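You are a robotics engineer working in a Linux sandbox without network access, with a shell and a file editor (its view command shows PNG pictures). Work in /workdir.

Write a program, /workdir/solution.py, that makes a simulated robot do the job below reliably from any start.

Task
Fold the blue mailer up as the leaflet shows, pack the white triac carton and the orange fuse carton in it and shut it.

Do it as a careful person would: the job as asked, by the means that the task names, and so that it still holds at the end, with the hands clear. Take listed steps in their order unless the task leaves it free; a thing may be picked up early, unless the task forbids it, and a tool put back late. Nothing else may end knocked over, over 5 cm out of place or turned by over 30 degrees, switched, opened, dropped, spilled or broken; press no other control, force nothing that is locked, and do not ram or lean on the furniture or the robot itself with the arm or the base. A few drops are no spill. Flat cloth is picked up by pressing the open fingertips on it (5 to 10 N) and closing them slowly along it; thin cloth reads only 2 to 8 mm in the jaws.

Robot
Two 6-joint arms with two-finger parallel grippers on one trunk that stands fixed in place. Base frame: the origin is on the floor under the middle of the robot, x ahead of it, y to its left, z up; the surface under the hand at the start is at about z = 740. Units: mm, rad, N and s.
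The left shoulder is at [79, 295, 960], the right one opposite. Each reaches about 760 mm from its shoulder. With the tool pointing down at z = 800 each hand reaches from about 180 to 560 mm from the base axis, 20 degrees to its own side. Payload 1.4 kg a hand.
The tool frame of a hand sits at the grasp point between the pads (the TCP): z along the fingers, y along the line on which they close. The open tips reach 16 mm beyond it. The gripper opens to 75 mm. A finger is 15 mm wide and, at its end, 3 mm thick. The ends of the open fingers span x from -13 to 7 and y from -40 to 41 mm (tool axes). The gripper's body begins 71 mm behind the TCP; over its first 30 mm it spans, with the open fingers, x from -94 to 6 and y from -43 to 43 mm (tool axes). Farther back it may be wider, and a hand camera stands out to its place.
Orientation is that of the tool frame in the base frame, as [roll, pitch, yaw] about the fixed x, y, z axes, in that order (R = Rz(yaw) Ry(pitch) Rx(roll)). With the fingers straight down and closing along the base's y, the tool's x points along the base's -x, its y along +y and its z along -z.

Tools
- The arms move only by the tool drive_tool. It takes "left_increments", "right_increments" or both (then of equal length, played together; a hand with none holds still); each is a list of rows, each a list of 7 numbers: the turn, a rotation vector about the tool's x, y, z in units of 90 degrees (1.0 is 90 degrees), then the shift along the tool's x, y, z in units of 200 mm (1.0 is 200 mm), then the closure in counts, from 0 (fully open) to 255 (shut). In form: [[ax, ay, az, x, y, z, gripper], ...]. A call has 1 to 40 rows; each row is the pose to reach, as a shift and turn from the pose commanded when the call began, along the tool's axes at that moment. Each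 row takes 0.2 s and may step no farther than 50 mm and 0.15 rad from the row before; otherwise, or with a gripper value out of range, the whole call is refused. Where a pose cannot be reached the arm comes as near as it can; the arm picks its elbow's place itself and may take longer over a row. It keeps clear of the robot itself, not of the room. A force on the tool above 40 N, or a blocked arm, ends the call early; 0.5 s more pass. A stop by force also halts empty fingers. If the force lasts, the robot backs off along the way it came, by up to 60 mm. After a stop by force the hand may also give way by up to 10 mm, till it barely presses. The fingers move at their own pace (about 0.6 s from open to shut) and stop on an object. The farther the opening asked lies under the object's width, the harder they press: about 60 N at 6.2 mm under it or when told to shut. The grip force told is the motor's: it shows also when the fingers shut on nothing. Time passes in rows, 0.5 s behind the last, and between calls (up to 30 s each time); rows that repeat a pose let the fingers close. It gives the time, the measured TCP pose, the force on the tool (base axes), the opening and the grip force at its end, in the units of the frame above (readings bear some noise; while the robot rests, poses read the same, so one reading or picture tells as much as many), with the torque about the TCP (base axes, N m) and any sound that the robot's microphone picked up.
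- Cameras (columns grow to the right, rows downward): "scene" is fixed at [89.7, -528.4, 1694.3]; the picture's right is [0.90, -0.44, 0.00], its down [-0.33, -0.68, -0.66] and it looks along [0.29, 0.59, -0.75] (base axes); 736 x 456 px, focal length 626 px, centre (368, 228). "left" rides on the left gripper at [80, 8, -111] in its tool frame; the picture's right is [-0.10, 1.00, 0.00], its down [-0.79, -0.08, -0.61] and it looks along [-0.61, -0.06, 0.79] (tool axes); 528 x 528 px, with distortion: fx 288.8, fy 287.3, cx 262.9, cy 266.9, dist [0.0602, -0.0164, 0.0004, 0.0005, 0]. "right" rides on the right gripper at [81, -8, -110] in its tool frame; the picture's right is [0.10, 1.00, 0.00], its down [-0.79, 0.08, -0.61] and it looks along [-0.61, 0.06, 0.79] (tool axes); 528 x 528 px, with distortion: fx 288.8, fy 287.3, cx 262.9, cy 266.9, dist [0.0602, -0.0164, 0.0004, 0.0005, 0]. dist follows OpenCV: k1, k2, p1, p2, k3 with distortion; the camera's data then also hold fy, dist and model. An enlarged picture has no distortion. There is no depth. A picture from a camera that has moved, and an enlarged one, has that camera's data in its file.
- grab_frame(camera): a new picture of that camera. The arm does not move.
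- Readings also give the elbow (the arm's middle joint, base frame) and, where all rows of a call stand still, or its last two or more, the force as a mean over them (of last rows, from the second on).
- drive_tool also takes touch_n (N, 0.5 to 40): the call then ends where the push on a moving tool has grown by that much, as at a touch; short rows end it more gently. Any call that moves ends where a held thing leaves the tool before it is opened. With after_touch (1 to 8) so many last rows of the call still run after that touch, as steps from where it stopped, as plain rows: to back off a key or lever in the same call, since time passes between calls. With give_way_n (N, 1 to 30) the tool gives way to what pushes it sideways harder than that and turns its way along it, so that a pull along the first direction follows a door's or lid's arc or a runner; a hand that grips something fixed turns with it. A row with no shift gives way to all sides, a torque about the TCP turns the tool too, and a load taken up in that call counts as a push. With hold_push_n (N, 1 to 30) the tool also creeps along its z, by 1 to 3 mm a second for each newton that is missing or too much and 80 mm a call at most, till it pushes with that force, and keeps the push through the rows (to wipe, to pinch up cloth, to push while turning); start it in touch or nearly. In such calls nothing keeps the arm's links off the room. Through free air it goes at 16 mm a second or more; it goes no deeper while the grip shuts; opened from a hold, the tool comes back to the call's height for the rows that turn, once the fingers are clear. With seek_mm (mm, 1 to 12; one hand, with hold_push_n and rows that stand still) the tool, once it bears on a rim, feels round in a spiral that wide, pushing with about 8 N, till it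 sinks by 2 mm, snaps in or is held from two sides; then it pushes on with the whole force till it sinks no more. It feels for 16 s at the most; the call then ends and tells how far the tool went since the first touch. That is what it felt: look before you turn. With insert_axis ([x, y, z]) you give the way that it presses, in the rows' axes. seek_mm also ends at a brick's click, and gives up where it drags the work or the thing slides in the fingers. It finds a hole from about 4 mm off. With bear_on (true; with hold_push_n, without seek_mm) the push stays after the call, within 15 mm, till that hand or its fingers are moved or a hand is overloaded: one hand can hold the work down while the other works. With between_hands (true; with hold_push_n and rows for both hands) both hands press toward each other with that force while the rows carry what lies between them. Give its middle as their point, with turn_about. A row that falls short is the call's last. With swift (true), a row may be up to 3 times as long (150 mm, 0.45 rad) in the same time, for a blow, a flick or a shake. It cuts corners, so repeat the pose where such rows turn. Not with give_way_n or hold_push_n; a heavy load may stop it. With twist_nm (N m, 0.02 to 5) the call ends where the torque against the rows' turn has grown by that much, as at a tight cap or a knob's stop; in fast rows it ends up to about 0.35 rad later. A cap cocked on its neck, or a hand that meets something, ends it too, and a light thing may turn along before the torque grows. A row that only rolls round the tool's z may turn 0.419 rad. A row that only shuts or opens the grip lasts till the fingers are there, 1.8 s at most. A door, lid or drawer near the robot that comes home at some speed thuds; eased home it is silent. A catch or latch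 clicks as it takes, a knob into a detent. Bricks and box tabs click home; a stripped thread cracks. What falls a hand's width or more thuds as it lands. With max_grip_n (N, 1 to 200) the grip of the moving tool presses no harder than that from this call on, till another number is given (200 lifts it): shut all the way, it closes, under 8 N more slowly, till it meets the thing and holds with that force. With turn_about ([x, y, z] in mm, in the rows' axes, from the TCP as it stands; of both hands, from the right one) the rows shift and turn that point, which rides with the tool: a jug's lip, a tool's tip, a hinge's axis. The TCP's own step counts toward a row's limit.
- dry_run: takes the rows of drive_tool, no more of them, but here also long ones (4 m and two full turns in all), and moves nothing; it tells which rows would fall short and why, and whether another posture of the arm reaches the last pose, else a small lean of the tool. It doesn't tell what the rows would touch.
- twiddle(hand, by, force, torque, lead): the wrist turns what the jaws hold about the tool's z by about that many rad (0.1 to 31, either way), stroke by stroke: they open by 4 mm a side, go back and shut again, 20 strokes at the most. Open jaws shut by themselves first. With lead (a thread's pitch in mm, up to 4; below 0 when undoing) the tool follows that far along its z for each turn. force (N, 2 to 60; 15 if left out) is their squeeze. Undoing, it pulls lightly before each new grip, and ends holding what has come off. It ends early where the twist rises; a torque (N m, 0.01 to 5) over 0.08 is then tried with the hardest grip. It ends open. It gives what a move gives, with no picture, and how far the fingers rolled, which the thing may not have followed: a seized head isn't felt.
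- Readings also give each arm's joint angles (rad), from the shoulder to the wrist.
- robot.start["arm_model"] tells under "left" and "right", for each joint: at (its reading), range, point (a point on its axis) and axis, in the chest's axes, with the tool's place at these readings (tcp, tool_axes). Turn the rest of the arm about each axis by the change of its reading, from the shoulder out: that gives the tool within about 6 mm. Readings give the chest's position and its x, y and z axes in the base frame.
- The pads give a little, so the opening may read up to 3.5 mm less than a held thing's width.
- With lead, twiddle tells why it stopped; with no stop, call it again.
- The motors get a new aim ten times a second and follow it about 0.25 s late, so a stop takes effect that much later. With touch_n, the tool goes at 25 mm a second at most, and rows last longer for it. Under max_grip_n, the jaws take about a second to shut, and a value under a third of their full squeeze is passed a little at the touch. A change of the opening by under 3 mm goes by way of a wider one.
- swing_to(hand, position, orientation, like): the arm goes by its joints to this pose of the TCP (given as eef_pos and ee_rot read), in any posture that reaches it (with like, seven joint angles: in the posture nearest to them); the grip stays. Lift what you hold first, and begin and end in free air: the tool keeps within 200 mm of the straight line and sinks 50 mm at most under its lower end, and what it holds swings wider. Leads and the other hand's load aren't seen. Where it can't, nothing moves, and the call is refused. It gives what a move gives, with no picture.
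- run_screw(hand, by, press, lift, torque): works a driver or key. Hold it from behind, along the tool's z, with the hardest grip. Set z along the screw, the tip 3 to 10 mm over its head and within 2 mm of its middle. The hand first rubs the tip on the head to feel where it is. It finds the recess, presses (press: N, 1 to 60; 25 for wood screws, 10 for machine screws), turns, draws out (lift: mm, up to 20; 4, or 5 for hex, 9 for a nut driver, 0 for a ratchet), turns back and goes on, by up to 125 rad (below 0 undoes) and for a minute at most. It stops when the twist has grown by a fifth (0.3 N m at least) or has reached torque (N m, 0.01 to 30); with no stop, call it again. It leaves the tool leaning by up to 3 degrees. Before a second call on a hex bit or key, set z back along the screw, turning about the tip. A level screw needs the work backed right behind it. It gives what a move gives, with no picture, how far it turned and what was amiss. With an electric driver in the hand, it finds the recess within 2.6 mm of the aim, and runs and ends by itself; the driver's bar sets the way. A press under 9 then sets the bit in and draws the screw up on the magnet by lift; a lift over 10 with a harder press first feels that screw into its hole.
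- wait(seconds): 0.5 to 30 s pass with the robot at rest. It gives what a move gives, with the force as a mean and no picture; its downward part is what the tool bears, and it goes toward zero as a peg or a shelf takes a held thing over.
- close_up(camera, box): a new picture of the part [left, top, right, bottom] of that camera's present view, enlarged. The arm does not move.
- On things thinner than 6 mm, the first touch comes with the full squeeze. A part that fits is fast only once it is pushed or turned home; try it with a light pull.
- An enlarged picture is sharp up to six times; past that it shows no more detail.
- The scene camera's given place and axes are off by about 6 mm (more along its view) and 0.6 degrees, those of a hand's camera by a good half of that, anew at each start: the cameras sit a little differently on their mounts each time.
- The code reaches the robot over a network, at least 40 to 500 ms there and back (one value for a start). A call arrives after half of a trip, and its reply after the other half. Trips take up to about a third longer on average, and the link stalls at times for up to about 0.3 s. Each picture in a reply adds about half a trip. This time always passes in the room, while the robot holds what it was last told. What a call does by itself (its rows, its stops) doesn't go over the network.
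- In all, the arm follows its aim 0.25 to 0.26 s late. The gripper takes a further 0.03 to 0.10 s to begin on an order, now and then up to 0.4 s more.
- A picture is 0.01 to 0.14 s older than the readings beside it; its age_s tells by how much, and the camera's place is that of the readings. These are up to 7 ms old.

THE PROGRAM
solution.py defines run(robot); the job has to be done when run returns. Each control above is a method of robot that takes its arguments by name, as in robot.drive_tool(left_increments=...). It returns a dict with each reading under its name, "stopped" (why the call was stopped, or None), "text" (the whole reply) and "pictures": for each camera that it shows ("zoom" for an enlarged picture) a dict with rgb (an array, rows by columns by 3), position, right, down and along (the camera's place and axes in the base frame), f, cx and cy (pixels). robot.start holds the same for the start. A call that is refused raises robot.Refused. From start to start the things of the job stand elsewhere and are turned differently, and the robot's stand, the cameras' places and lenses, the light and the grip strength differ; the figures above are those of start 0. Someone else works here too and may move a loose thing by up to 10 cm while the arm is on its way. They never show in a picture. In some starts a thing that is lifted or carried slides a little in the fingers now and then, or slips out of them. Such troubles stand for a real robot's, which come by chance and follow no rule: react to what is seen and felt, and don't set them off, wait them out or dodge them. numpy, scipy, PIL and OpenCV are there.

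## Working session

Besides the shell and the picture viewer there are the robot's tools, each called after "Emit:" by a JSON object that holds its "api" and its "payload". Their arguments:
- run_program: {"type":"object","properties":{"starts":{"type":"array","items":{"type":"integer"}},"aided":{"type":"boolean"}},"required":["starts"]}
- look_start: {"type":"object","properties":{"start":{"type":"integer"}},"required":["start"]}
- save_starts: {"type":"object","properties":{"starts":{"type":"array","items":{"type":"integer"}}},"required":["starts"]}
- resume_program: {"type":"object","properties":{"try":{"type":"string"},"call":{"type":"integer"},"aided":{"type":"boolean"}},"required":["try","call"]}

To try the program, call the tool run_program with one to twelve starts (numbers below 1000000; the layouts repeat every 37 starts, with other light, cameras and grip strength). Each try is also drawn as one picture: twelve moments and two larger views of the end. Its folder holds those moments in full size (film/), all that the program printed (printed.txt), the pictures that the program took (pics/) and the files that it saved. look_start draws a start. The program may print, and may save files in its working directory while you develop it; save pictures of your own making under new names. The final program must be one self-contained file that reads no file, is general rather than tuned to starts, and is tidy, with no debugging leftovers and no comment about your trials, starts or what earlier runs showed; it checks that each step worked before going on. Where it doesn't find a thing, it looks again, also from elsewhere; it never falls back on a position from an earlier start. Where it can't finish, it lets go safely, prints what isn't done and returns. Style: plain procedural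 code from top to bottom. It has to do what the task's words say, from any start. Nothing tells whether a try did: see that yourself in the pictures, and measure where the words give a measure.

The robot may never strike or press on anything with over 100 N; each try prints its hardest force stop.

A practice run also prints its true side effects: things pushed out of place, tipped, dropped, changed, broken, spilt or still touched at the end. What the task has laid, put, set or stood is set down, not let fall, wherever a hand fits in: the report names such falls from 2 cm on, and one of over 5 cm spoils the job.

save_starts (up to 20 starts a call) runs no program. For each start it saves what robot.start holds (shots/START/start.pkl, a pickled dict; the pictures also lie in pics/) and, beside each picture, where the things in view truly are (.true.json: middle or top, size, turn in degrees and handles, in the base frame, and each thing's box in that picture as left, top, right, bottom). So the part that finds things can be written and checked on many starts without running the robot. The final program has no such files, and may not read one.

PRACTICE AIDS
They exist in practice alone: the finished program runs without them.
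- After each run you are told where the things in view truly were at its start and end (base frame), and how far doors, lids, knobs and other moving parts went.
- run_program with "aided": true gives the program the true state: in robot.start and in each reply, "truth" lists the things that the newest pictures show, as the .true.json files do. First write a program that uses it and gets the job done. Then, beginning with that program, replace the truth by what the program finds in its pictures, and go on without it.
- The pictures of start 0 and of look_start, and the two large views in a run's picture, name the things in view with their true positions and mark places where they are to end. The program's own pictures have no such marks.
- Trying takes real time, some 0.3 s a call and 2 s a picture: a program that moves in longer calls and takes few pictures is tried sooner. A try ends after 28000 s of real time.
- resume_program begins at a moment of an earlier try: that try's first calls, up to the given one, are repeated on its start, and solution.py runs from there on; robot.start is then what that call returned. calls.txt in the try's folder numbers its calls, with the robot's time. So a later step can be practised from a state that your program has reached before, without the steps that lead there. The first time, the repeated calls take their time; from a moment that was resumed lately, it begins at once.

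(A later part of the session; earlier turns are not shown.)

```bash
cd /workdir; cat build.sh; wc -l dev/*.py; cat dev/geo.py dev/mot.py
```

```text
#!/bin/bash
cd /workdir; cat dev/geo.py dev/vis.py dev/mot.py dev/dbg.py dev/cal0.py dev/lib0.py dev/walls0.py dev/sides0.py dev/exp.py > solution.py; python3 -c "import solution"
   26 dev/base0.py
   28 dev/cal0.py
  106 dev/check.py
   57 dev/dbg.py
   54 dev/dry.py
   70 dev/exp.py
   47 dev/flat.py
  177 dev/geo.py
   29 dev/kin0.py
   63 dev/lib0.py
  263 dev/mot.py
   30 dev/mv0.py
   23 dev/rect.py
   78 dev/sides0.py
    8 dev/t1.py
   12 dev/t10.py
   17 dev/t11.py
   13 dev/t2.py
   18 dev/t3.py
   43 dev/t4.py
   27 dev/t5.py
   18 dev/t6.py
   12 dev/t7.py
   15 dev/t8.py
   20 dev/t9.py
  116 dev/vis.py
   59 dev/walls0.py
 1429 total
import numpy as np
import cv2
from scipy.spatial.transform import Rotation as Rot
from scipy.optimize import least_squares

HANDS = ("left", "right")
TABLE = 740.0


def frame(p=(0, 0, 0), R=None):
    T = np.eye(4)
    T[:3, 3] = p
    if R is not None:
        T[:3, :3] = R
    return T


def turn(axis, deg):
    return cv2.Rodrigues(np.asarray(axis, float) * np.radians(deg))[0]


def rx(deg):
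    return turn((1, 0, 0), deg)


def ry(deg):
    return turn((0, 1, 0), deg)


def rz(deg):
    return turn((0, 0, 1), deg)


def about(point, axis, deg):
    R = turn(axis, deg)
    return frame(np.asarray(point, float) - R @ point, R)


def inv(T):
    return frame(-T[:3, :3].T @ T[:3, 3], T[:3, :3].T)


def at(T, P):
    return np.asarray(P, float) @ T[:3, :3].T + T[:3, 3]


def unit(v):
    v = np.asarray(v, float)
    return v / np.linalg.norm(v, axis=-1, keepdims=True)


def rotvec(R):
    return Rot.from_matrix(R).as_rotvec()


def twist(v):
    return frame(v[:3], cv2.Rodrigues(np.asarray(v[3:6], float))[0])


DOWN = np.diag([-1.0, 1.0, -1.0])

# ---------------------------------------------------------------- arms
# Joints: base yaw, shoulder, elbow, wrist pitch, wrist yaw, roll; each zero with the upper arm
# upright, the forearm level and the fingers straight down.
SIDE = {"left": 1.0, "right": -1.0}
Q_LOW = np.array([-2.5, -1.53, -1.53, -3.10, -1.53, -2.05])
Q_HIGH = np.array([2.5, 2.05, 1.48, -0.036, 1.53, 2.05])
JOINT_POINT = np.array([[0, 0, 0], [20, 0, 0], [20, 0, 264], [265, 0, 324], [265, 0, 250], [265, 0, 250.0]])
JOINT_AXIS = np.array([[0, 0, 1], [0, 1, 0], [0, 1, 0], [0, 1, 0], [1, 0, 0], [0, 0, 1.0]])
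TOOL_ZERO = frame((221, 0, 83.7), DOWN)


def arm_frames(hand, q):
    T = frame((60, 300 * SIDE[hand], 960))
    out = []
    for p, a, angle in zip(JOINT_POINT, JOINT_AXIS, q):
        T = T @ about(p, a, np.degrees(angle))
        out.append(T)
    return out


def forward(hand, q):
    return arm_frames(hand, q)[-1] @ TOOL_ZERO


def joints_for(hand, T):
    """Joint angles for a tool pose, and the least margin (rad) to their limits; negative if out of reach."""
    w = at(T, (-44, 0, -166.3)) - (60, 300 * SIDE[hand], 960)
    yaw = np.arctan2(w[1], w[0])
    R = rz(-np.degrees(yaw)) @ T[:3, :3] @ DOWN
    up = R[:, 2]
    pitch, lean = np.arctan2(up[0], up[2]), -np.arcsin(np.clip(up[1], -1, 1))
    rest = (ry(np.degrees(pitch)) @ rx(np.degrees(lean))).T @ R
    r, z = np.hypot(w[0], w[1]) + 74 * np.sin(pitch) - 20, w[2] + 74 * np.cos(pitch)
    fore, d = np.hypot(245, 60), np.hypot(r, z)
    bend = np.arccos(np.clip((d * d - 264 ** 2 - fore ** 2) / (2 * 264 * fore), -1, 1))
    shoulder = np.arctan2(r, z) - np.arctan2(fore * np.sin(bend), 264 + fore * np.cos(bend))
    elbow = bend - np.arctan2(245, 60)
    q = np.array([yaw, shoulder, elbow, pitch - shoulder - elbow, lean, np.arctan2(rest[1, 0], rest[0, 0])])
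    return q, min(np.min(q - Q_LOW), np.min(Q_HIGH - q), (264 + fore - 4 - d) / 100)


def read_pose(reply, hand):
    return frame(reply[hand + "_eef_pos"], Rot.from_euler("xyz", reply[hand + "_ee_rot"]).as_matrix())


def to_robot_joints(hand, q):
    s = SIDE[hand]
    return [-s * q[0], q[1], 0.0, q[2] + np.pi / 2, q[3] + np.pi / 2, s * q[4] + np.pi / 2, s * q[5]]


# ---------------------------------------------------------------- the mailer
# Mailer frame: origin on the table under the middle of the floor panel, x to the right, y toward the lid.
CARD = 2.9


def mirrored(half):
    return half + [(-x, y) for x, y in half[::-1]]


def make_panels():
    """name: (parent, point on the hinge, hinge axis, outline), all as the blank lies flat."""
    panels = {
        "floor": (None, None, None, mirrored([(93.3, -56.5), (93.3, 56.5)])),
        "front": ("floor", (0, -56.5), (-1, 0, 0), mirrored(
            [(0, -106.8), (5.5, -108.2), (9.5, -112.2), (11, -117.6), (90.2, -117.6), (90.2, -56.5)])[:-1]),
        "back": ("floor", (0, 56.5), (1, 0, 0), mirrored([(90.2, 56.5), (90.2, 118.4)])),
        "lid": ("back", (0, 118.4), (1, 0, 0), mirrored([(82.3, 118.4), (82.3, 228.4)])),
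        "flap": ("lid", (0, 228.4), (1, 0, 0), mirrored(
            [(77.6, 228.4), (77.6, 260), (76.2, 269), (71, 276.3), (63.5, 281.2), (54.5, 283)])),
    }
    for s, side in ((-1, "left"), (1, "right")):
        ear = [(90, 59.7), (138, 59.7), (142.6, 64.1), (142.6, 99.6), (117.4, 113.6), (90, 116)]
        for name, parent, x, outline in (
            ("front ear", "front", 90, [(x, -y) for x, y in ear[::-1]]),
            ("back ear", "back", 90, ear),
            ("outer", "floor", 93.3, [(93.3, -57.7), (154.6, -57.7), (154.6, 57.7), (93.3, 57.7)]),
            ("top", side + " outer", 154.2, [(154.6, -53.9), (161.2, -53.7), (161.2, 53.7), (154.6, 53.9)]),
            ("inner", side + " top", 161.2, [(161.2, -53.7), (220.2, -50.7), (220.2, -40.6), (223.4, -38.8),
                                             (223.4, -20.8), (220.2, -19), (220.2, 19), (223.4, 20.8),
                                             (223.4, 38.8), (220.2, 40.6), (220.2, 50.7), (161.2, 53.7)]),
            ("wing", "lid", 81.6, [(82.3, 120.4), (90.5, 122.1), (99.2, 125.8), (108, 132.3), (116.7, 141),
                                   (125.5, 152.5), (134.2, 167), (134.2, 202.7), (82.3, 220.7)]),
        ):
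            panels[side + " " + name] = (parent, (s * x, 0), (0, -s, 0), [(s * x, y) for x, y in outline[::s]])
    return panels


PANELS = make_panels()
SLOTS = [[(s * 84.7, t * 18), (s * 89.2, t * 18), (s * 89.2, t * 41.7), (s * 84.7, t * 41.7)]
         for s in (-1, 1) for t in (-1, 1)]


def panel_frames(angles):
    """Where each panel is, as the motion from its flat place, for the given fold angles (degrees)."""
    frames = {"floor": np.eye(4)}
    for name, (parent, point, axis, _) in PANELS.items():
        if parent:
            frames[name] = frames[parent] @ about(np.array([*point, CARD / 2]), axis, angles.get(name, 0.0))
    return frames


def camera_pose(pic):
    U, _, V = np.linalg.svd(np.array([pic["right"], pic["down"], pic["along"]], float).T)
    return frame(pic["position"], U @ V)


def project(pic, P):
    """Pixels of points given in the camera's own frame."""
    z = np.maximum(P[..., 2], 1.0)
    x, y = P[..., 0] / z, P[..., 1] / z
    if "dist" in pic:
        k1, k2, p1, p2, _ = pic["dist"]
        r2 = np.minimum(x * x + y * y, 3.0)
        k = 1 + r2 * (k1 + k2 * r2)
        x, y = x * k + 2 * p1 * x * y + p2 * (r2 + 2 * x * x), y * k + 2 * p2 * x * y + p1 * (r2 + 2 * y * y)
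    return np.stack([pic["f"] * x + pic["cx"], pic.get("fy", pic["f"]) * y + pic["cy"]], -1)
# ---------------------------------------------------------------- true and read poses of the hands
# An arm's errors: shift (mm) and tilt of its foot, six joint offsets, then shift and turn of its camera.
ERROR_MEAN = np.array([0, 0, 0, 0, -0.8, 0, 0, 0, 0, 0, 0, 0, 0, 0, 0, 0, 0.0])
ERROR_SPREAD = np.array([7, 2, 2, 0.4, 0.7, 1.0, 0.6, 0.5, 2, 1.5, 2, 3, 3, 3, 0.35, 0.35, 0.35])
LINK_WEIGHTS = ((1, (20, 0, 132), 15.0), (2, (150, 0, 324), 10.0), (3, (265, 0, 290), 5.0), (5, (265, 0, 190), 9.0))
SAG = np.array([0, 0.04, 0.04, 0.28, 0.1, 0])
SLACK = np.array([0, 0.02, 0, 0.15, 0.12, 0])
WIND_UP = np.radians([0.13, 0.03, 0.01, 0.02, 0.05, 0.04])
STICTION = np.radians([0.28, 0.68, 0.52, 0.4, 0.41, 0.4])
STIFFNESS = np.array([80, 80, 80, 11, 11, 11.0])
TIP = np.array([1.5, 0, 16.0])

state = {}


def droop(hand, q):
    """How far each joint bends under the arm's weight (rad)."""
    frames = arm_frames(hand, q)
    torque = np.zeros(6)
    for i in range(1, 5):
        p, a = at(frames[i], JOINT_POINT[i]), frames[i][:3, :3] @ JOINT_AXIS[i]
        for link, centre, weight in LINK_WEIGHTS:
            if link >= i:
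                d = at(frames[link], centre) - p
                torque[i] += weight * (a[1] * d[0] - a[0] * d[1]) / 1000
    return np.radians(SAG * torque + SLACK * np.tanh(torque / 0.1))


def foot_error(hand, e):
    foot = np.array([60, 300 * SIDE[hand], 960.0])
    return frame(foot + e[:3], rx(e[3]) @ ry(e[4])) @ frame(-foot)


def bent_pose(hand, q, e):
    return foot_error(hand, e) @ forward(hand, q + np.radians(e[5:11]))


def true_mount(hand, e):
    return frame(e[11:14]) @ state["mount"][hand] @ twist(np.r_[0, 0, 0, np.radians(e[14:17])])


def bent_joints(hand):
    q = joints_for(hand, read_pose(state["reply"], hand))[0]
    return q + droop(hand, q) - WIND_UP * state["way"][hand]


def true_pose(hand):
    return bent_pose(hand, bent_joints(hand), state["error"][hand])


def motor_joints(hand, T):
    """The joint readings at which the tool truly has the pose T, and their margin to the limits."""
    e = state["error"][hand]
    q, margin = joints_for(hand, inv(foot_error(hand, e)) @ T)
    q = q - np.radians(e[5:11]) - droop(hand, q)
    return q, min(margin, np.min(q - Q_LOW), np.min(Q_HIGH - q))


# ---------------------------------------------------------------- moving
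def between(A, B, t):
    """The pose part of the way from A to B, with the fingertips on a straight line."""
    R = A[:3, :3] @ cv2.Rodrigues(t * rotvec(A[:3, :3].T @ B[:3, :3]))[0]
    return frame((1 - t) * at(A, TIP) + t * at(B, TIP) - R @ TIP, R)


def spread(start, poses, step, turn_step):
    rows = []
    for T in poses:
        n = max(np.linalg.norm(at(T, TIP) - at(start, TIP)) / step,
                np.linalg.norm(rotvec(start[:3, :3].T @ T[:3, :3])) / turn_step, 0.5)
        n = int(np.ceil(n))
        rows += [between(start, T, (k + 1) / n) for k in range(n)]
        start = T
    return rows


def counts(gap):
    return float(np.clip(255 * (1 - gap / 75), 0, 255))


def send(aims, **options):
    """Plays lists of commanded poses and openings, one list for each hand that moves."""
    rows = {hand: [(state["command"][hand], None)] for hand in aims}
    for k in range(max(len(stops) for stops in aims.values())):
        steps = {hand: (rows[hand][-1][0], *stops[min(k, len(stops) - 1)]) for hand, stops in aims.items()}
        n = max(len(spread(A, [B], 42, 0.14)) for A, B, _ in steps.values())
        for hand, (A, B, gap) in steps.items():
            rows[hand] += [(between(A, B, (i + 1) / n), gap) for i in range(n)]
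    for first in range(1, len(rows[hand]), 40):
        call = {}
        for hand in aims:
            part = rows[hand][first:first + 40]
            back = inv(state["command"][hand])
            call[hand + "_increments"] = [
                [*(rotvec((back @ T)[:3, :3]) / (np.pi / 2)).tolist(), *((back @ T)[:3, 3] / 200).tolist(), counts(gap)]
                for T, gap in part]
            state["command"][hand], state["gap"][hand] = part[-1]
        reply = state["reply"] = state["robot"].drive_tool(**call, **options)
        note(reply, aims)
        if reply["stopped"] and "left the tool" in reply["stopped"]:
            done = first + int(reply["stopped"].split("row ")[1].split()[0])
            rest = {hand: rows[hand][min(done, len(rows[hand]) - 1):] if hand in aims
                    else [(state["command"][hand], state["gap"][hand])] for hand in HANDS}
            state["command"] = {hand: read_pose(reply, hand) for hand in HANDS}
            return send(rest, **options)
        if reply["stopped"] or "short by" in reply["text"]:
            for hand in HANDS if reply["stopped"] else aims:
                state["command"][hand] = read_pose(reply, hand)
                state["aim"][hand], state["force"][hand] = true_pose(hand), np.zeros(3)
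            return False
    return True


def levers(hand, q):
    """How the fingertips move with each joint (m/rad)."""
    frames = arm_frames(hand, q)
    tip = at(frames[-1] @ TOOL_ZERO, TIP)
    return np.array([np.cross(T[:3, :3] @ a, tip - at(T, p)) for T, p, a in zip(frames, JOINT_POINT, JOINT_AXIS)]) / 1000


def within_reach(hand, T):
    """The pose, leaned about the fingertips by as little as it takes for the arm to reach it."""
    for _ in range(12):
        if motor_joints(hand, T)[1] > 0.03:
            return T
        T = max((about(at(T, TIP), axis, 2) @ T for axis in np.vstack([np.eye(3), -np.eye(3)])),
                key=lambda leaned: motor_joints(hand, leaned)[1])
    raise RuntimeError("out of reach: %s %s" % (hand, T[:3, 3]))


def move(speed=150, dwell=1, **paths):
    """Takes the hands through true poses (one or a list for each) at about `speed` mm/s. A pose may come in a tuple
    with the force (mailer frame) that the fingertips are to exert there, and after it the opening."""
    aims = {}
    for hand, stops in paths.items():
        rows, T, force, gap = [], state["aim"][hand], state["force"][hand], state["gap"][hand]
        for stop in stops if isinstance(stops, list) else [stops]:
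            goal, push, opening = (*stop, gap)[:3] if isinstance(stop, tuple) else (stop, (0, 0, 0), gap)
            goal, push = within_reach(hand, goal), state["mailer"][:3, :3] @ push
            n = max(len(spread(T, [goal], speed * 0.2, min(0.12, speed * 0.002))), int(np.linalg.norm(push - force) / 4),
                    int(abs(opening - gap) / (speed * 0.2)))
            steps = max(1, int(abs(opening - gap) / 4))
            rows += [(between(T, goal, t), force + t * (push - force), gap + round(t * steps) / steps * (opening - gap))
                     for t in np.arange(1, n + 1) / n]
            T, force, gap = goal, push, opening
        last, way, aims[hand] = motor_joints(hand, state["aim"][hand])[0], state["way"][hand], []
        for T, force, gap in rows + rows[-1:] * dwell:
            q = motor_joints(hand, T)[0]
            way = np.clip(way + (q - last) / np.radians(0.12), -1, 1)
            aims[hand].append((forward(hand, q + way * (STICTION + WIND_UP) + levers(hand, q) @ force / STIFFNESS), gap))
            last = q
        state["aim"][hand], state["force"][hand], state["way"][hand] = T, force, way
    return send(aims)


def felt(hand):
    """The force (mailer frame) that the fingertips exert, from how far the joints lag behind their command."""
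    q = joints_for(hand, read_pose(state["reply"], hand))[0]
    lag = joints_for(hand, state["command"][hand])[0] - q - state["way"][hand] * STICTION
    give = levers(hand, q) / STIFFNESS[:, None]
    return state["mailer"][:3, :3].T @ np.linalg.lstsq(give / STICTION[:, None], lag / STICTION, rcond=None)[0]


def swing(hand, T):
    """Takes a hand through free air by its joints."""
    q = motor_joints(hand, T)[0]
    goal = forward(hand, q)
    before = joints_for(hand, read_pose(state["reply"], hand))[0]
    state["reply"] = state["robot"].swing_to(
        hand=hand, position=goal[:3, 3].tolist(), orientation=Rot.from_matrix(goal[:3, :3]).as_euler("xyz").tolist(),
        like=[float(a) for a in to_robot_joints(hand, q)])
    state["command"][hand], state["aim"][hand], state["way"][hand] = goal, T, np.sign(q - before)


def grip(hand, gap, rows=4, **options):
    return send({hand: [(state["command"][hand], gap)] * rows}, **options)


def pose(tip, down, edge, point=TIP):
    """Tool pose in the base frame from the place of a point of the tool, the way the fingers point and the way
    their straight edge faces, all in the mailer's frame."""
    z = unit(down)
    x = unit(np.asarray(edge, float) - z * np.dot(edge, z))
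    R = np.array([x, np.cross(z, x), z]).T
    return state["mailer"] @ frame(np.asarray(tip, float) - R @ point, R)


def settle(hand, within=0.7, tries=3):
    """Works off what the joints' friction has left between a hand in free air and its aim."""
    goal = motor_joints(hand, state["aim"][hand])[0]
    for _ in range(tries):
        if np.linalg.norm(at(true_pose(hand), TIP) - at(state["aim"][hand], TIP)) < within:
            break
        way = state["way"][hand]
        now = joints_for(hand, read_pose(state["reply"], hand))[0]
        told = joints_for(hand, state["command"][hand])[0]
        miss = goal + way * WIND_UP - now
        off = np.abs(miss) > np.radians([0.05, 0.05, 0.05, 0.1, 0.1, 0.3])
        back = off & (np.sign(miss) != np.sign(told - now))
        told = np.where(back, now + miss + np.sign(miss) * np.minimum(STICTION, np.abs(told - now)), told + miss * off)
        state["way"][hand] = np.where(back, 0, way)
        send({hand: [(forward(hand, told), state["gap"][hand])]})


def begin(robot):
    start = robot.start
    state.update(robot=robot, reply=start, views=[], epoch=0)
    state["mount"] = {h: inv(read_pose(start, h)) @ camera_pose(start["pictures"][h]) for h in HANDS}
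    state["error"] = {h: ERROR_MEAN.copy() for h in HANDS}
    state["command"] = {h: read_pose(start, h) for h in HANDS}
    state["way"] = {h: np.zeros(6) for h in HANDS}
    state["force"] = {h: np.zeros(3) for h in HANDS}
    state["gap"] = {h: 75.0 for h in HANDS}
    state["aim"] = {h: true_pose(h) for h in HANDS}
    state["finger fit"] = {}


def picture(camera):
    return state["robot"].grab_frame(camera=camera)["pictures"][camera]


def true_camera(hand):
    return true_pose(hand) @ true_mount(hand, state["error"][hand])


def planar(v):
    return frame((v[0], v[1], TABLE), rz(v[2]))


def planar_values(T):
    return np.array([T[0, 3], T[1, 3], np.degrees(np.arctan2(T[1, 0], T[0, 0]))])


def solve_errors():
    """Fits both arms' errors and the blank's place to all the views of the blank so far."""
    views, n = state["views"], len(ERROR_MEAN)

    def misses(v):
        errors, out = {"left": v[:n], "right": v[n:2 * n]}, []
        for hand, q, seen, weight in views:
            D = inv(bent_pose(hand, q, errors[hand]) @ true_mount(hand, errors[hand])) @ planar(v[2 * n:]) @ inv(seen)
            out.append(weight @ np.r_[D[:3, 3], rotvec(D[:3, :3])])
        for hand in HANDS:
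            out.append((errors[hand] - ERROR_MEAN) / ERROR_SPREAD)
            if hand in state["finger fit"]:
                out.append((errors[hand][11:14] - state["finger fit"][hand]) / 0.25)
        return np.concatenate(out)

    fit = least_squares(misses, np.r_[state["error"]["left"], state["error"]["right"], planar_values(state["mailer"])],
                        loss="soft_l1", f_scale=2, max_nfev=12)
    motors = {h: motor_joints(h, state["aim"][h])[0] for h in HANDS}
    state["error"], state["mailer"] = {"left": fit.x[:n], "right": fit.x[n:2 * n]}, planar(fit.x[2 * n:])
    state["aim"] = {h: bent_pose(h, q + droop(h, q), state["error"][h]) for h, q in motors.items()}
    return np.linalg.norm(fit.fun[:6 * len(views)].reshape(-1, 6), axis=1)


def view_blank(hand):
    pic = picture(hand)
    seen, information, count, share = fit_blank(pic, inv(true_camera(hand)) @ state["mailer"])
    if count > 80 and share > 0.75:
        spread_of_view = np.linalg.inv(information) * 0.3 ** 2 + np.diag([0.35] * 3 + [0.0015] * 3) ** 2
        state["views"].append((hand, bent_joints(hand), seen, np.linalg.cholesky(np.linalg.inv(spread_of_view)).T))
    return pic
```

```bash
cd /workdir; cat dev/dbg.py dev/cal0.py dev/lib0.py dev/walls0.py
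```

```text
import pickle, time, os
from PIL import Image
np.set_printoptions(precision=1,suppress=True,linewidth=180)
LOG=[];OFF=[0]
def note(reply,aims):
    for h in aims: LOG.append((h,reply['time_s'],joints_for(h,state['command'][h])[0],joints_for(h,read_pose(reply,h))[0],reply[h+'_ft_force'],reply[h+'_moment'],reply[h+'_joint angles']))
    pickle.dump(LOG,open('log.pkl','wb'))
    t=reply['text']
    ex=[l for l in t.split('\n') if not l.startswith(('time_s','left_','right_','chest','left joints','right joints'))]
    if ex or reply['stopped']: print('   NOTE',reply['stopped'],ex)
def truth(n,r=None):
    return next((t for t in (r or state['reply']).get('truth',[]) if t['name']==n),None)
TRU={}
def angles(r):
    out=[]
    for t in sorted(r.get('truth',[]),key=lambda t:t['name']):
        if 'now' in t and 'mailer' in t['name']:
            n=t['name'][12:].replace('left ','L').replace('right ','R').replace(' wall','').replace('wall ','').replace(' ear','E').replace('lid wing','wing').replace('tuck ','')
            if abs(t['now']-TRU.get(n,0))>1.2: out.append('%s=%.0f'%(n,t['now']));TRU[n]=t['now']
    return ' '.join(out)
def show(tag,*hands,pt=TIP):
    s='%s #%d '%(tag,state['robot']._n-1+OFF[0]) if hasattr(state['robot'],'_n') else tag
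    for h in hands:
        Mi=inv(state['mailer']);T=true_pose(h);tip=at(Mi@T,pt);aim=at(Mi@state['aim'][h],pt)
        s+=' %s tip %s off %s F %s gap %.1f'%(h[0],tip,tip-aim,felt(h),state['reply'][h+'_finger_gap'])
    print(s,angles(state['reply']))
NS=[0]
def snap(tag,P=(0,0,30),half=170):
    p=state['scene']
    c=at(inv(camera_pose(p))@state['mailer'],P); uv=project(p,c); w=half*p['f']/c[2]
    r=state['robot'].close_up(camera='scene',box=[int(uv[0]-w*1.6),int(uv[1]-w),int(uv[0]+w*1.6),int(uv[1]+w)])
    NS[0]+=1
    im=np.clip(r['pictures']['zoom']['rgb']*state.get('gain',1.4),0,255).astype(np.uint8)
    Image.fromarray(im).save('s%02d_%s.png'%(NS[0],tag.replace(' ','_')))
    t=truth('blue mailer',r)
    print('  snap',tag,angles(r),t and (t['centre'],t['yaw'],t['tilt']))
    return r
def hsnap(h,tag):
    r=state['robot'].grab_frame(camera=h);NS[0]+=1
    Image.fromarray(r['pictures'][h]['rgb']).save('s%02d_%s.png'%(NS[0],tag.replace(' ','_')));print('  hsnap',tag,angles(r))
    return r
def save(tag):
    state['call']=state['robot']._n-1+OFF[0];pickle.dump({k:v for k,v in state.items() if k!='robot'},open('state_%s.pkl'%tag,'wb'));print('SAVED',tag,'call',state['robot']._n-1+OFF[0])
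def load(robot,path):
    state.update(pickle.load(open('/workdir/runs/'+path,'rb')));state['robot']=robot;OFF[0]=state.get('call',0);state.setdefault('force',{h:np.zeros(3) for h in HANDS})
def resync():
    r=state['robot'].grab_frame(camera='scene');t=truth('blue mailer',r)
    state['mailer']=state['truth shift']@planar([*t['centre'][:2],t['yaw']]);print('  mailer',t['centre'],t['yaw'],t['tilt'])
def sd(a): return np.sin(np.radians(a))
def cd(a): return np.cos(np.radians(a))
def expect(T,**a): return T
def now(**a): pass
def touching(h,*p): pass
def peek(h='scene'):
    r=state['robot'].grab_frame(camera=h);t=truth('blue mailer',r);a=angles(r);w=t and (t['centre'],t['yaw'],t['tilt'])
    if a or (w and w!=TRU.get('place')): print('      ',a,w if w!=TRU.get('place') else '')
    TRU['place']=w or TRU.get('place')
def rest_pose(hand):
    return frame((230,430*SIDE[hand],930),DOWN)
def path_margin(hand,A,B):
    return min(motor_joints(hand,between(A,B,t))[1] for t in np.linspace(0.1,1,10))
def calibrate():
    rng=np.random.default_rng(1)
    for h in HANDS:
        n=0;pics=[]
        while n<9:
            M=state['mailer']
            p=at(M,[rng.uniform(-200,200),rng.uniform(-120,120),rng.uniform(70,150)])
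            tilt=rng.normal(0,25,2)
            T=frame(p,rx(tilt[0])@ry(tilt[1])@rz(rng.uniform(-110,110))@DOWN)
            if np.hypot(*tilt)>50: continue
            C=T@state['mount'][h]
            look=at(C,unit([0,-.35,1]))-C[:3,3]
            if look[2]>-0.4: continue
            hit=at(inv(M),C[:3,3]+look*(740-C[2,3])/look[2])
            if abs(hit[0])>130 or abs(hit[1]-30)>110 or p[0]<230 or at(T,(-44,0,-166))[0]<260: continue
            if path_margin(h,state['aim'][h],T)<0.08: continue
            move(**{h:T}); pics.append(view_blank(h)); n+=1
            if n in (1,3): solve_errors()
        sh,q=fit_mount(pics[0],state['mount'][h],np.percentile([p['rgb'].max(-1) for p in pics],80,axis=0))
        state['finger fit'][h]=sh
        print(h,sh,q,solve_errors())
        move(**{h:frame((0,0,60))@state['aim'][h]})
        swing(h,rest_pose(h))
    print(state['error'],planar_values(state['mailer']))
UP=np.array([0,0,1.])
def tool(tip,lean=(0,0),edge=0,point=TIP):
    """lean: degrees toward +x and +y; edge: way the camera side faces, 0 = front, 90 = right"""
    return pose(tip,(-np.tan(np.radians(lean[0])),-np.tan(np.radians(lean[1])),-1),(sd(edge),-cd(edge),0),point)
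def slanted(tip,u,e,yaw,roll,tilt,point):
    u=np.array(u,float);e=np.array(e,float);z=np.array([0,0,-1.])
    x=e*cd(yaw)-u*sd(yaw)
    x,z=x*cd(roll)+z*sd(roll),z*cd(roll)-x*sd(roll)
    R=turn(np.cross([0,0,-1],u),tilt)
    return pose(tip,R@z,R@x,point)
def above(T,h): return frame((0,0,h))@T
def back_off(T,d): return T@frame((0,0,-d))
def hold(h,p,lean,edge,force=15,via=70):
    state['gap'][h]=0
    T=tool((*p,CARD+1),lean,edge)
    move(**{h:[above(T,via),above(T,12)]})
    move(speed=40,**{h:[(T,(0,0,-2)),(T,(0,0,-force))]})
def release(h,height=70):
    T=state['aim'][h]
    move(**{h:[above(T,2),above(T,height)]})
def scoop(h,p,u,e,N=3.5,gap=60,tilt=35):
    p,u=np.array([*p,0.]),np.array(u,float)
    state['gap'][h]=gap
    P=np.array([-4,-np.sign(np.dot(np.cross([0,0,-1],e),u))*gap/2,16])
    def L(a,z,roll,tilt,n=0,fz=0,yaw=6): return (slanted(p+a*u+z*UP,u,e,yaw,roll,tilt,P),n*u+fz*UP)
    move(**{h:[L(-20,60,27,15),L(-12,8,-3,10)]})
    move(speed=20,**{h:[L(-10,0,-3,10,0,-1.5),L(-3,0,-3,10,1.5,-1.5),L(1,0,-3,10,N,-1.5)]});show('edge',h,pt=P)
    move(speed=40,**{h:[L(1,11,-3,10,N)]});show('up',h,pt=P)
    move(speed=60,**{h:[L(1,12,27,16,N),L(2,13,27,tilt,N,0,0)]});show('tilt',h,pt=P)
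    move(speed=40,**{h:[L(14,16,27,tilt,1,0,0)]});show('on',h,pt=P)
    return P
def crease(a,k):
    return k*np.interp(a,[0,24,32,55,180],[0,0.42,0.42,0.12,0.09])
def finger_points():
    lines = ([(7, 0, 16), (7, 0, -63)], [(7, 1.8, 16), (7, 7, -13), (7, 23.3, -52), (7, 23.3, -63)],
             [(-4, 0, 16), (-43, 2, -25), (-72, 2, -45)], [(-4, 1.8, 16), (-12, 7, -13), (-30, 23, -52)])
    return np.vstack([np.vstack([along_edges(line, 2.5, False)[0], line]) for line in lines])
FINGER = finger_points()
def fingers(gap):
    one = FINGER + (0, gap / 2, 0)
    return np.vstack([one, one * (1, -1, 1)])
def sunk(T, F, panels, gap=0):
    """How far the fingers reach through the underside of the panels that lie in the plane of frame F."""
    P = at(inv(state["mailer"] @ F) @ T, fingers(gap))
    inside = np.zeros(len(P), bool)
    for name in panels:
        outline = np.array(PANELS[name][3], np.float32)
        inside |= [cv2.pointPolygonTest(outline, (x, y), False) >= 0 for x, y in P[:, :2].tolist()]
    state['contact']=fingers(gap)[inside][P[inside, 2].argmax()]
    return P[inside, 2].max()
def against(panels, angles, spot, lean, edge, force=0, clear=0, gap=0, point=TIP):
    """The pose in which the fingers, with their tips at a spot of the flat blank, bear on the panels' underside."""
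    F = panel_frames(angles)[panels[0]]
    T = tool(at(F, (*spot, 0)), lean, edge, point)
    T = frame(-(state["mailer"] @ F)[:3, 2] * (sunk(T, F, panels, gap) + clear)) @ T
    return expect((T, force * F[:3, 2]),**angles)
def pushed_to(hand, panels, angles, guess, gap=0):
    """The fold angle at which the first of the panels bears on the fingers."""
    T, a = true_pose(hand), guess
    for _ in range(4):
        here, on = (sunk(T, panel_frames({**angles, panels[0]: b})[panels[0]], panels, gap) for b in (a, a + 1))
        a += np.clip(here / (here - on), -15, 15)
    return a
def local(hand): return inv(state['mailer'])@true_pose(hand)
def shifted(T,v): return frame(state['mailer'][:3,:3]@v)@T
def REAL(): return 'robot' in state
def front(PEAK=147):
    hold('left',(-45,90),(-30,0),-75,25);show('hold','left')
    u,e,X=(0,1,0),(1,0,0),62
    touching('right','front','right front ear')
    P=scoop('right',(X,-117.6),u,e)
    def frame_of(floor,front): return about((0,56.5,1.45),(1,0,0),-floor)@panel_frames({'front':front})['front']
    def lift(a):
        tilt=np.interp(a,[35,55],[35,28]);d=np.interp(a,[42,56],[17,28])
        tip=at(frame_of(a,4),(X,-117.6,0))+d*np.array([0,sd(tilt),-cd(tilt)])
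        return expect((slanted(tip,u,e,0,np.interp(a,[36,56],[27,48]),tilt,P),np.array([0,sd(a),cd(a)])*crease(a,1.22)/0.174+(0,0.5,0)),tilt=a,back=a,front=4)
    move(speed=70,right=[lift(a) for a in (12,18,24,30,36,42,48,56)]);show('56','right',pt=P)
    def B(floor,front,push=None):
        T=slanted(at(frame_of(floor,front),(X,-89.6,1.45)),u,e,0,48,90-floor-front,TIP)
        return expect((T,-UP*(crease(front,1.22)/0.113/cd(floor)+0.5 if push is None else push)),tilt=floor,back=max(floor,23),front=front)
    state['gap']['right']=0
    move(speed=40,dwell=4,right=B(62,8,0));show('pinch','right')
    move(speed=70,right=[B(70-a,a) for a in (14,22,30,38,46)]);show('f46','right')
    release('left',30);move(left=tool((-75,50,70),(-35,5),-85))
    move(speed=70,right=[B(70-a,a) for a in (54,62,70)]+[B(0,80,2)]);show('f84','right');resync()
    hold("left",(-66,30),(-40,6),-85,25,via=30);show('hold2','left')
    move(speed=70,right=[B(0,a,0.5) for a in (100,115,130)]+[B(0,PEAK,3)]);show('f145','right');peek()
    a=PEAK
    if REAL():
      for k in range(2):
        y=local('right')[:3,1];got=np.degrees(np.arctan2(abs(y[1]),-abs(y[2])));print('got',got)
        a+=PEAK-got
        move(speed=40,dwell=5,right=B(0,a,5+2*k));show('over','right');peek()
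      state['robot'].wait(seconds=25)
    move(speed=70,right=[B(0,a,0.5) for a in (130,115,100,90)])
    grip('right',40);now(front=87);T=back_off(state['aim']['right'],50);move(right=[T,above(T,40)]);resync();peek()
    T=tool((-66,30,CARD+1),(-40,-20),-84);move(speed=80,left=[(state['aim']['left'],(0,0,-12)),(T,(0,0,-12)),(T,(0,0,-25))]);show('off','left');save('front')
def back(PEAK=158):
    touching('right','right wing','lid')
    def W(a,depth=28,gap=40,force=0,drop=0,lid=3):
        F=panel_frames({'back':a,'lid':lid})['lid'];n,rad=F[:3,2],F[:3,1]
        out=np.interp(a,[25,70],[28,0]);phi=np.interp(a,[25,70],[8,32])
        z=(np.array([-1,0,0])*cd(phi)-rad*sd(phi))*cd(out)-n*sd(out)
        return expect((pose(at(F,(134.2,184,-drop)),z,np.cross(n,z),np.array([-8,-gap/2,16-depth])),force*n),back=a)
    state['gap']['right']=50
    T=W(25,gap=50,drop=8,lid=0)[0]
    move(right=[tool((190,60,110),(45,-10),10),shifted(T,(45,0,12))]);show('pre','right')
    move(speed=80,right=T);show('under','right')
    move(speed=70,right=[W(a,gap=50,force=1.3,lid=7) for a in (30,38,46,55,64,72)]);show('b75','right')
    state['gap']['right']=0
    T=W(72,gap=3,lid=8,force=1.3)
    move(speed=40,dwell=4,right=T);show('pinch','right');peek()
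    G=inv(state['mailer']@panel_frames({'back':72,'lid':8})['right wing'])@T[0]
    def R(b,dz=0,lid=None,force=None):
        ang={'back':b,'lid':np.interp(b,[75,90,120,140,158],[8,8,4,-2,-15]) if lid is None else lid,'right wing':np.interp(b,[105,140],[0,-13])}
        return expect((above(state['mailer']@panel_frames(ang)['right wing']@G,dz),-UP*(np.interp(b,[75,110,140,158],[2.5,3,4.5,9]) if force is None else force)),**ang)
    move(speed=70,right=R(72));H=state['aim']['left'];move(left=[above(H,3),back_off(above(H,10),90),tool((-200,-30,120),(-30,-10),-60)]);show('free','right')
    move(speed=90,right=[R(b) for b in (84,92,100,110,120,130,140,150,PEAK)]);show('b146','right');peek()
    move(speed=40,dwell=8,right=R(PEAK,-28));show('over','right');peek()
    if REAL(): state['robot'].wait(seconds=25)
    move(speed=90,right=[R(b,lid=0,force=2) for b in (138,130,120,110,100,94)]+[R(91,lid=0,force=0)])
    grip('right',40);T=back_off(state['aim']['right'],60);move(right=T);resync();peek();save('walls');show('off','right')
```

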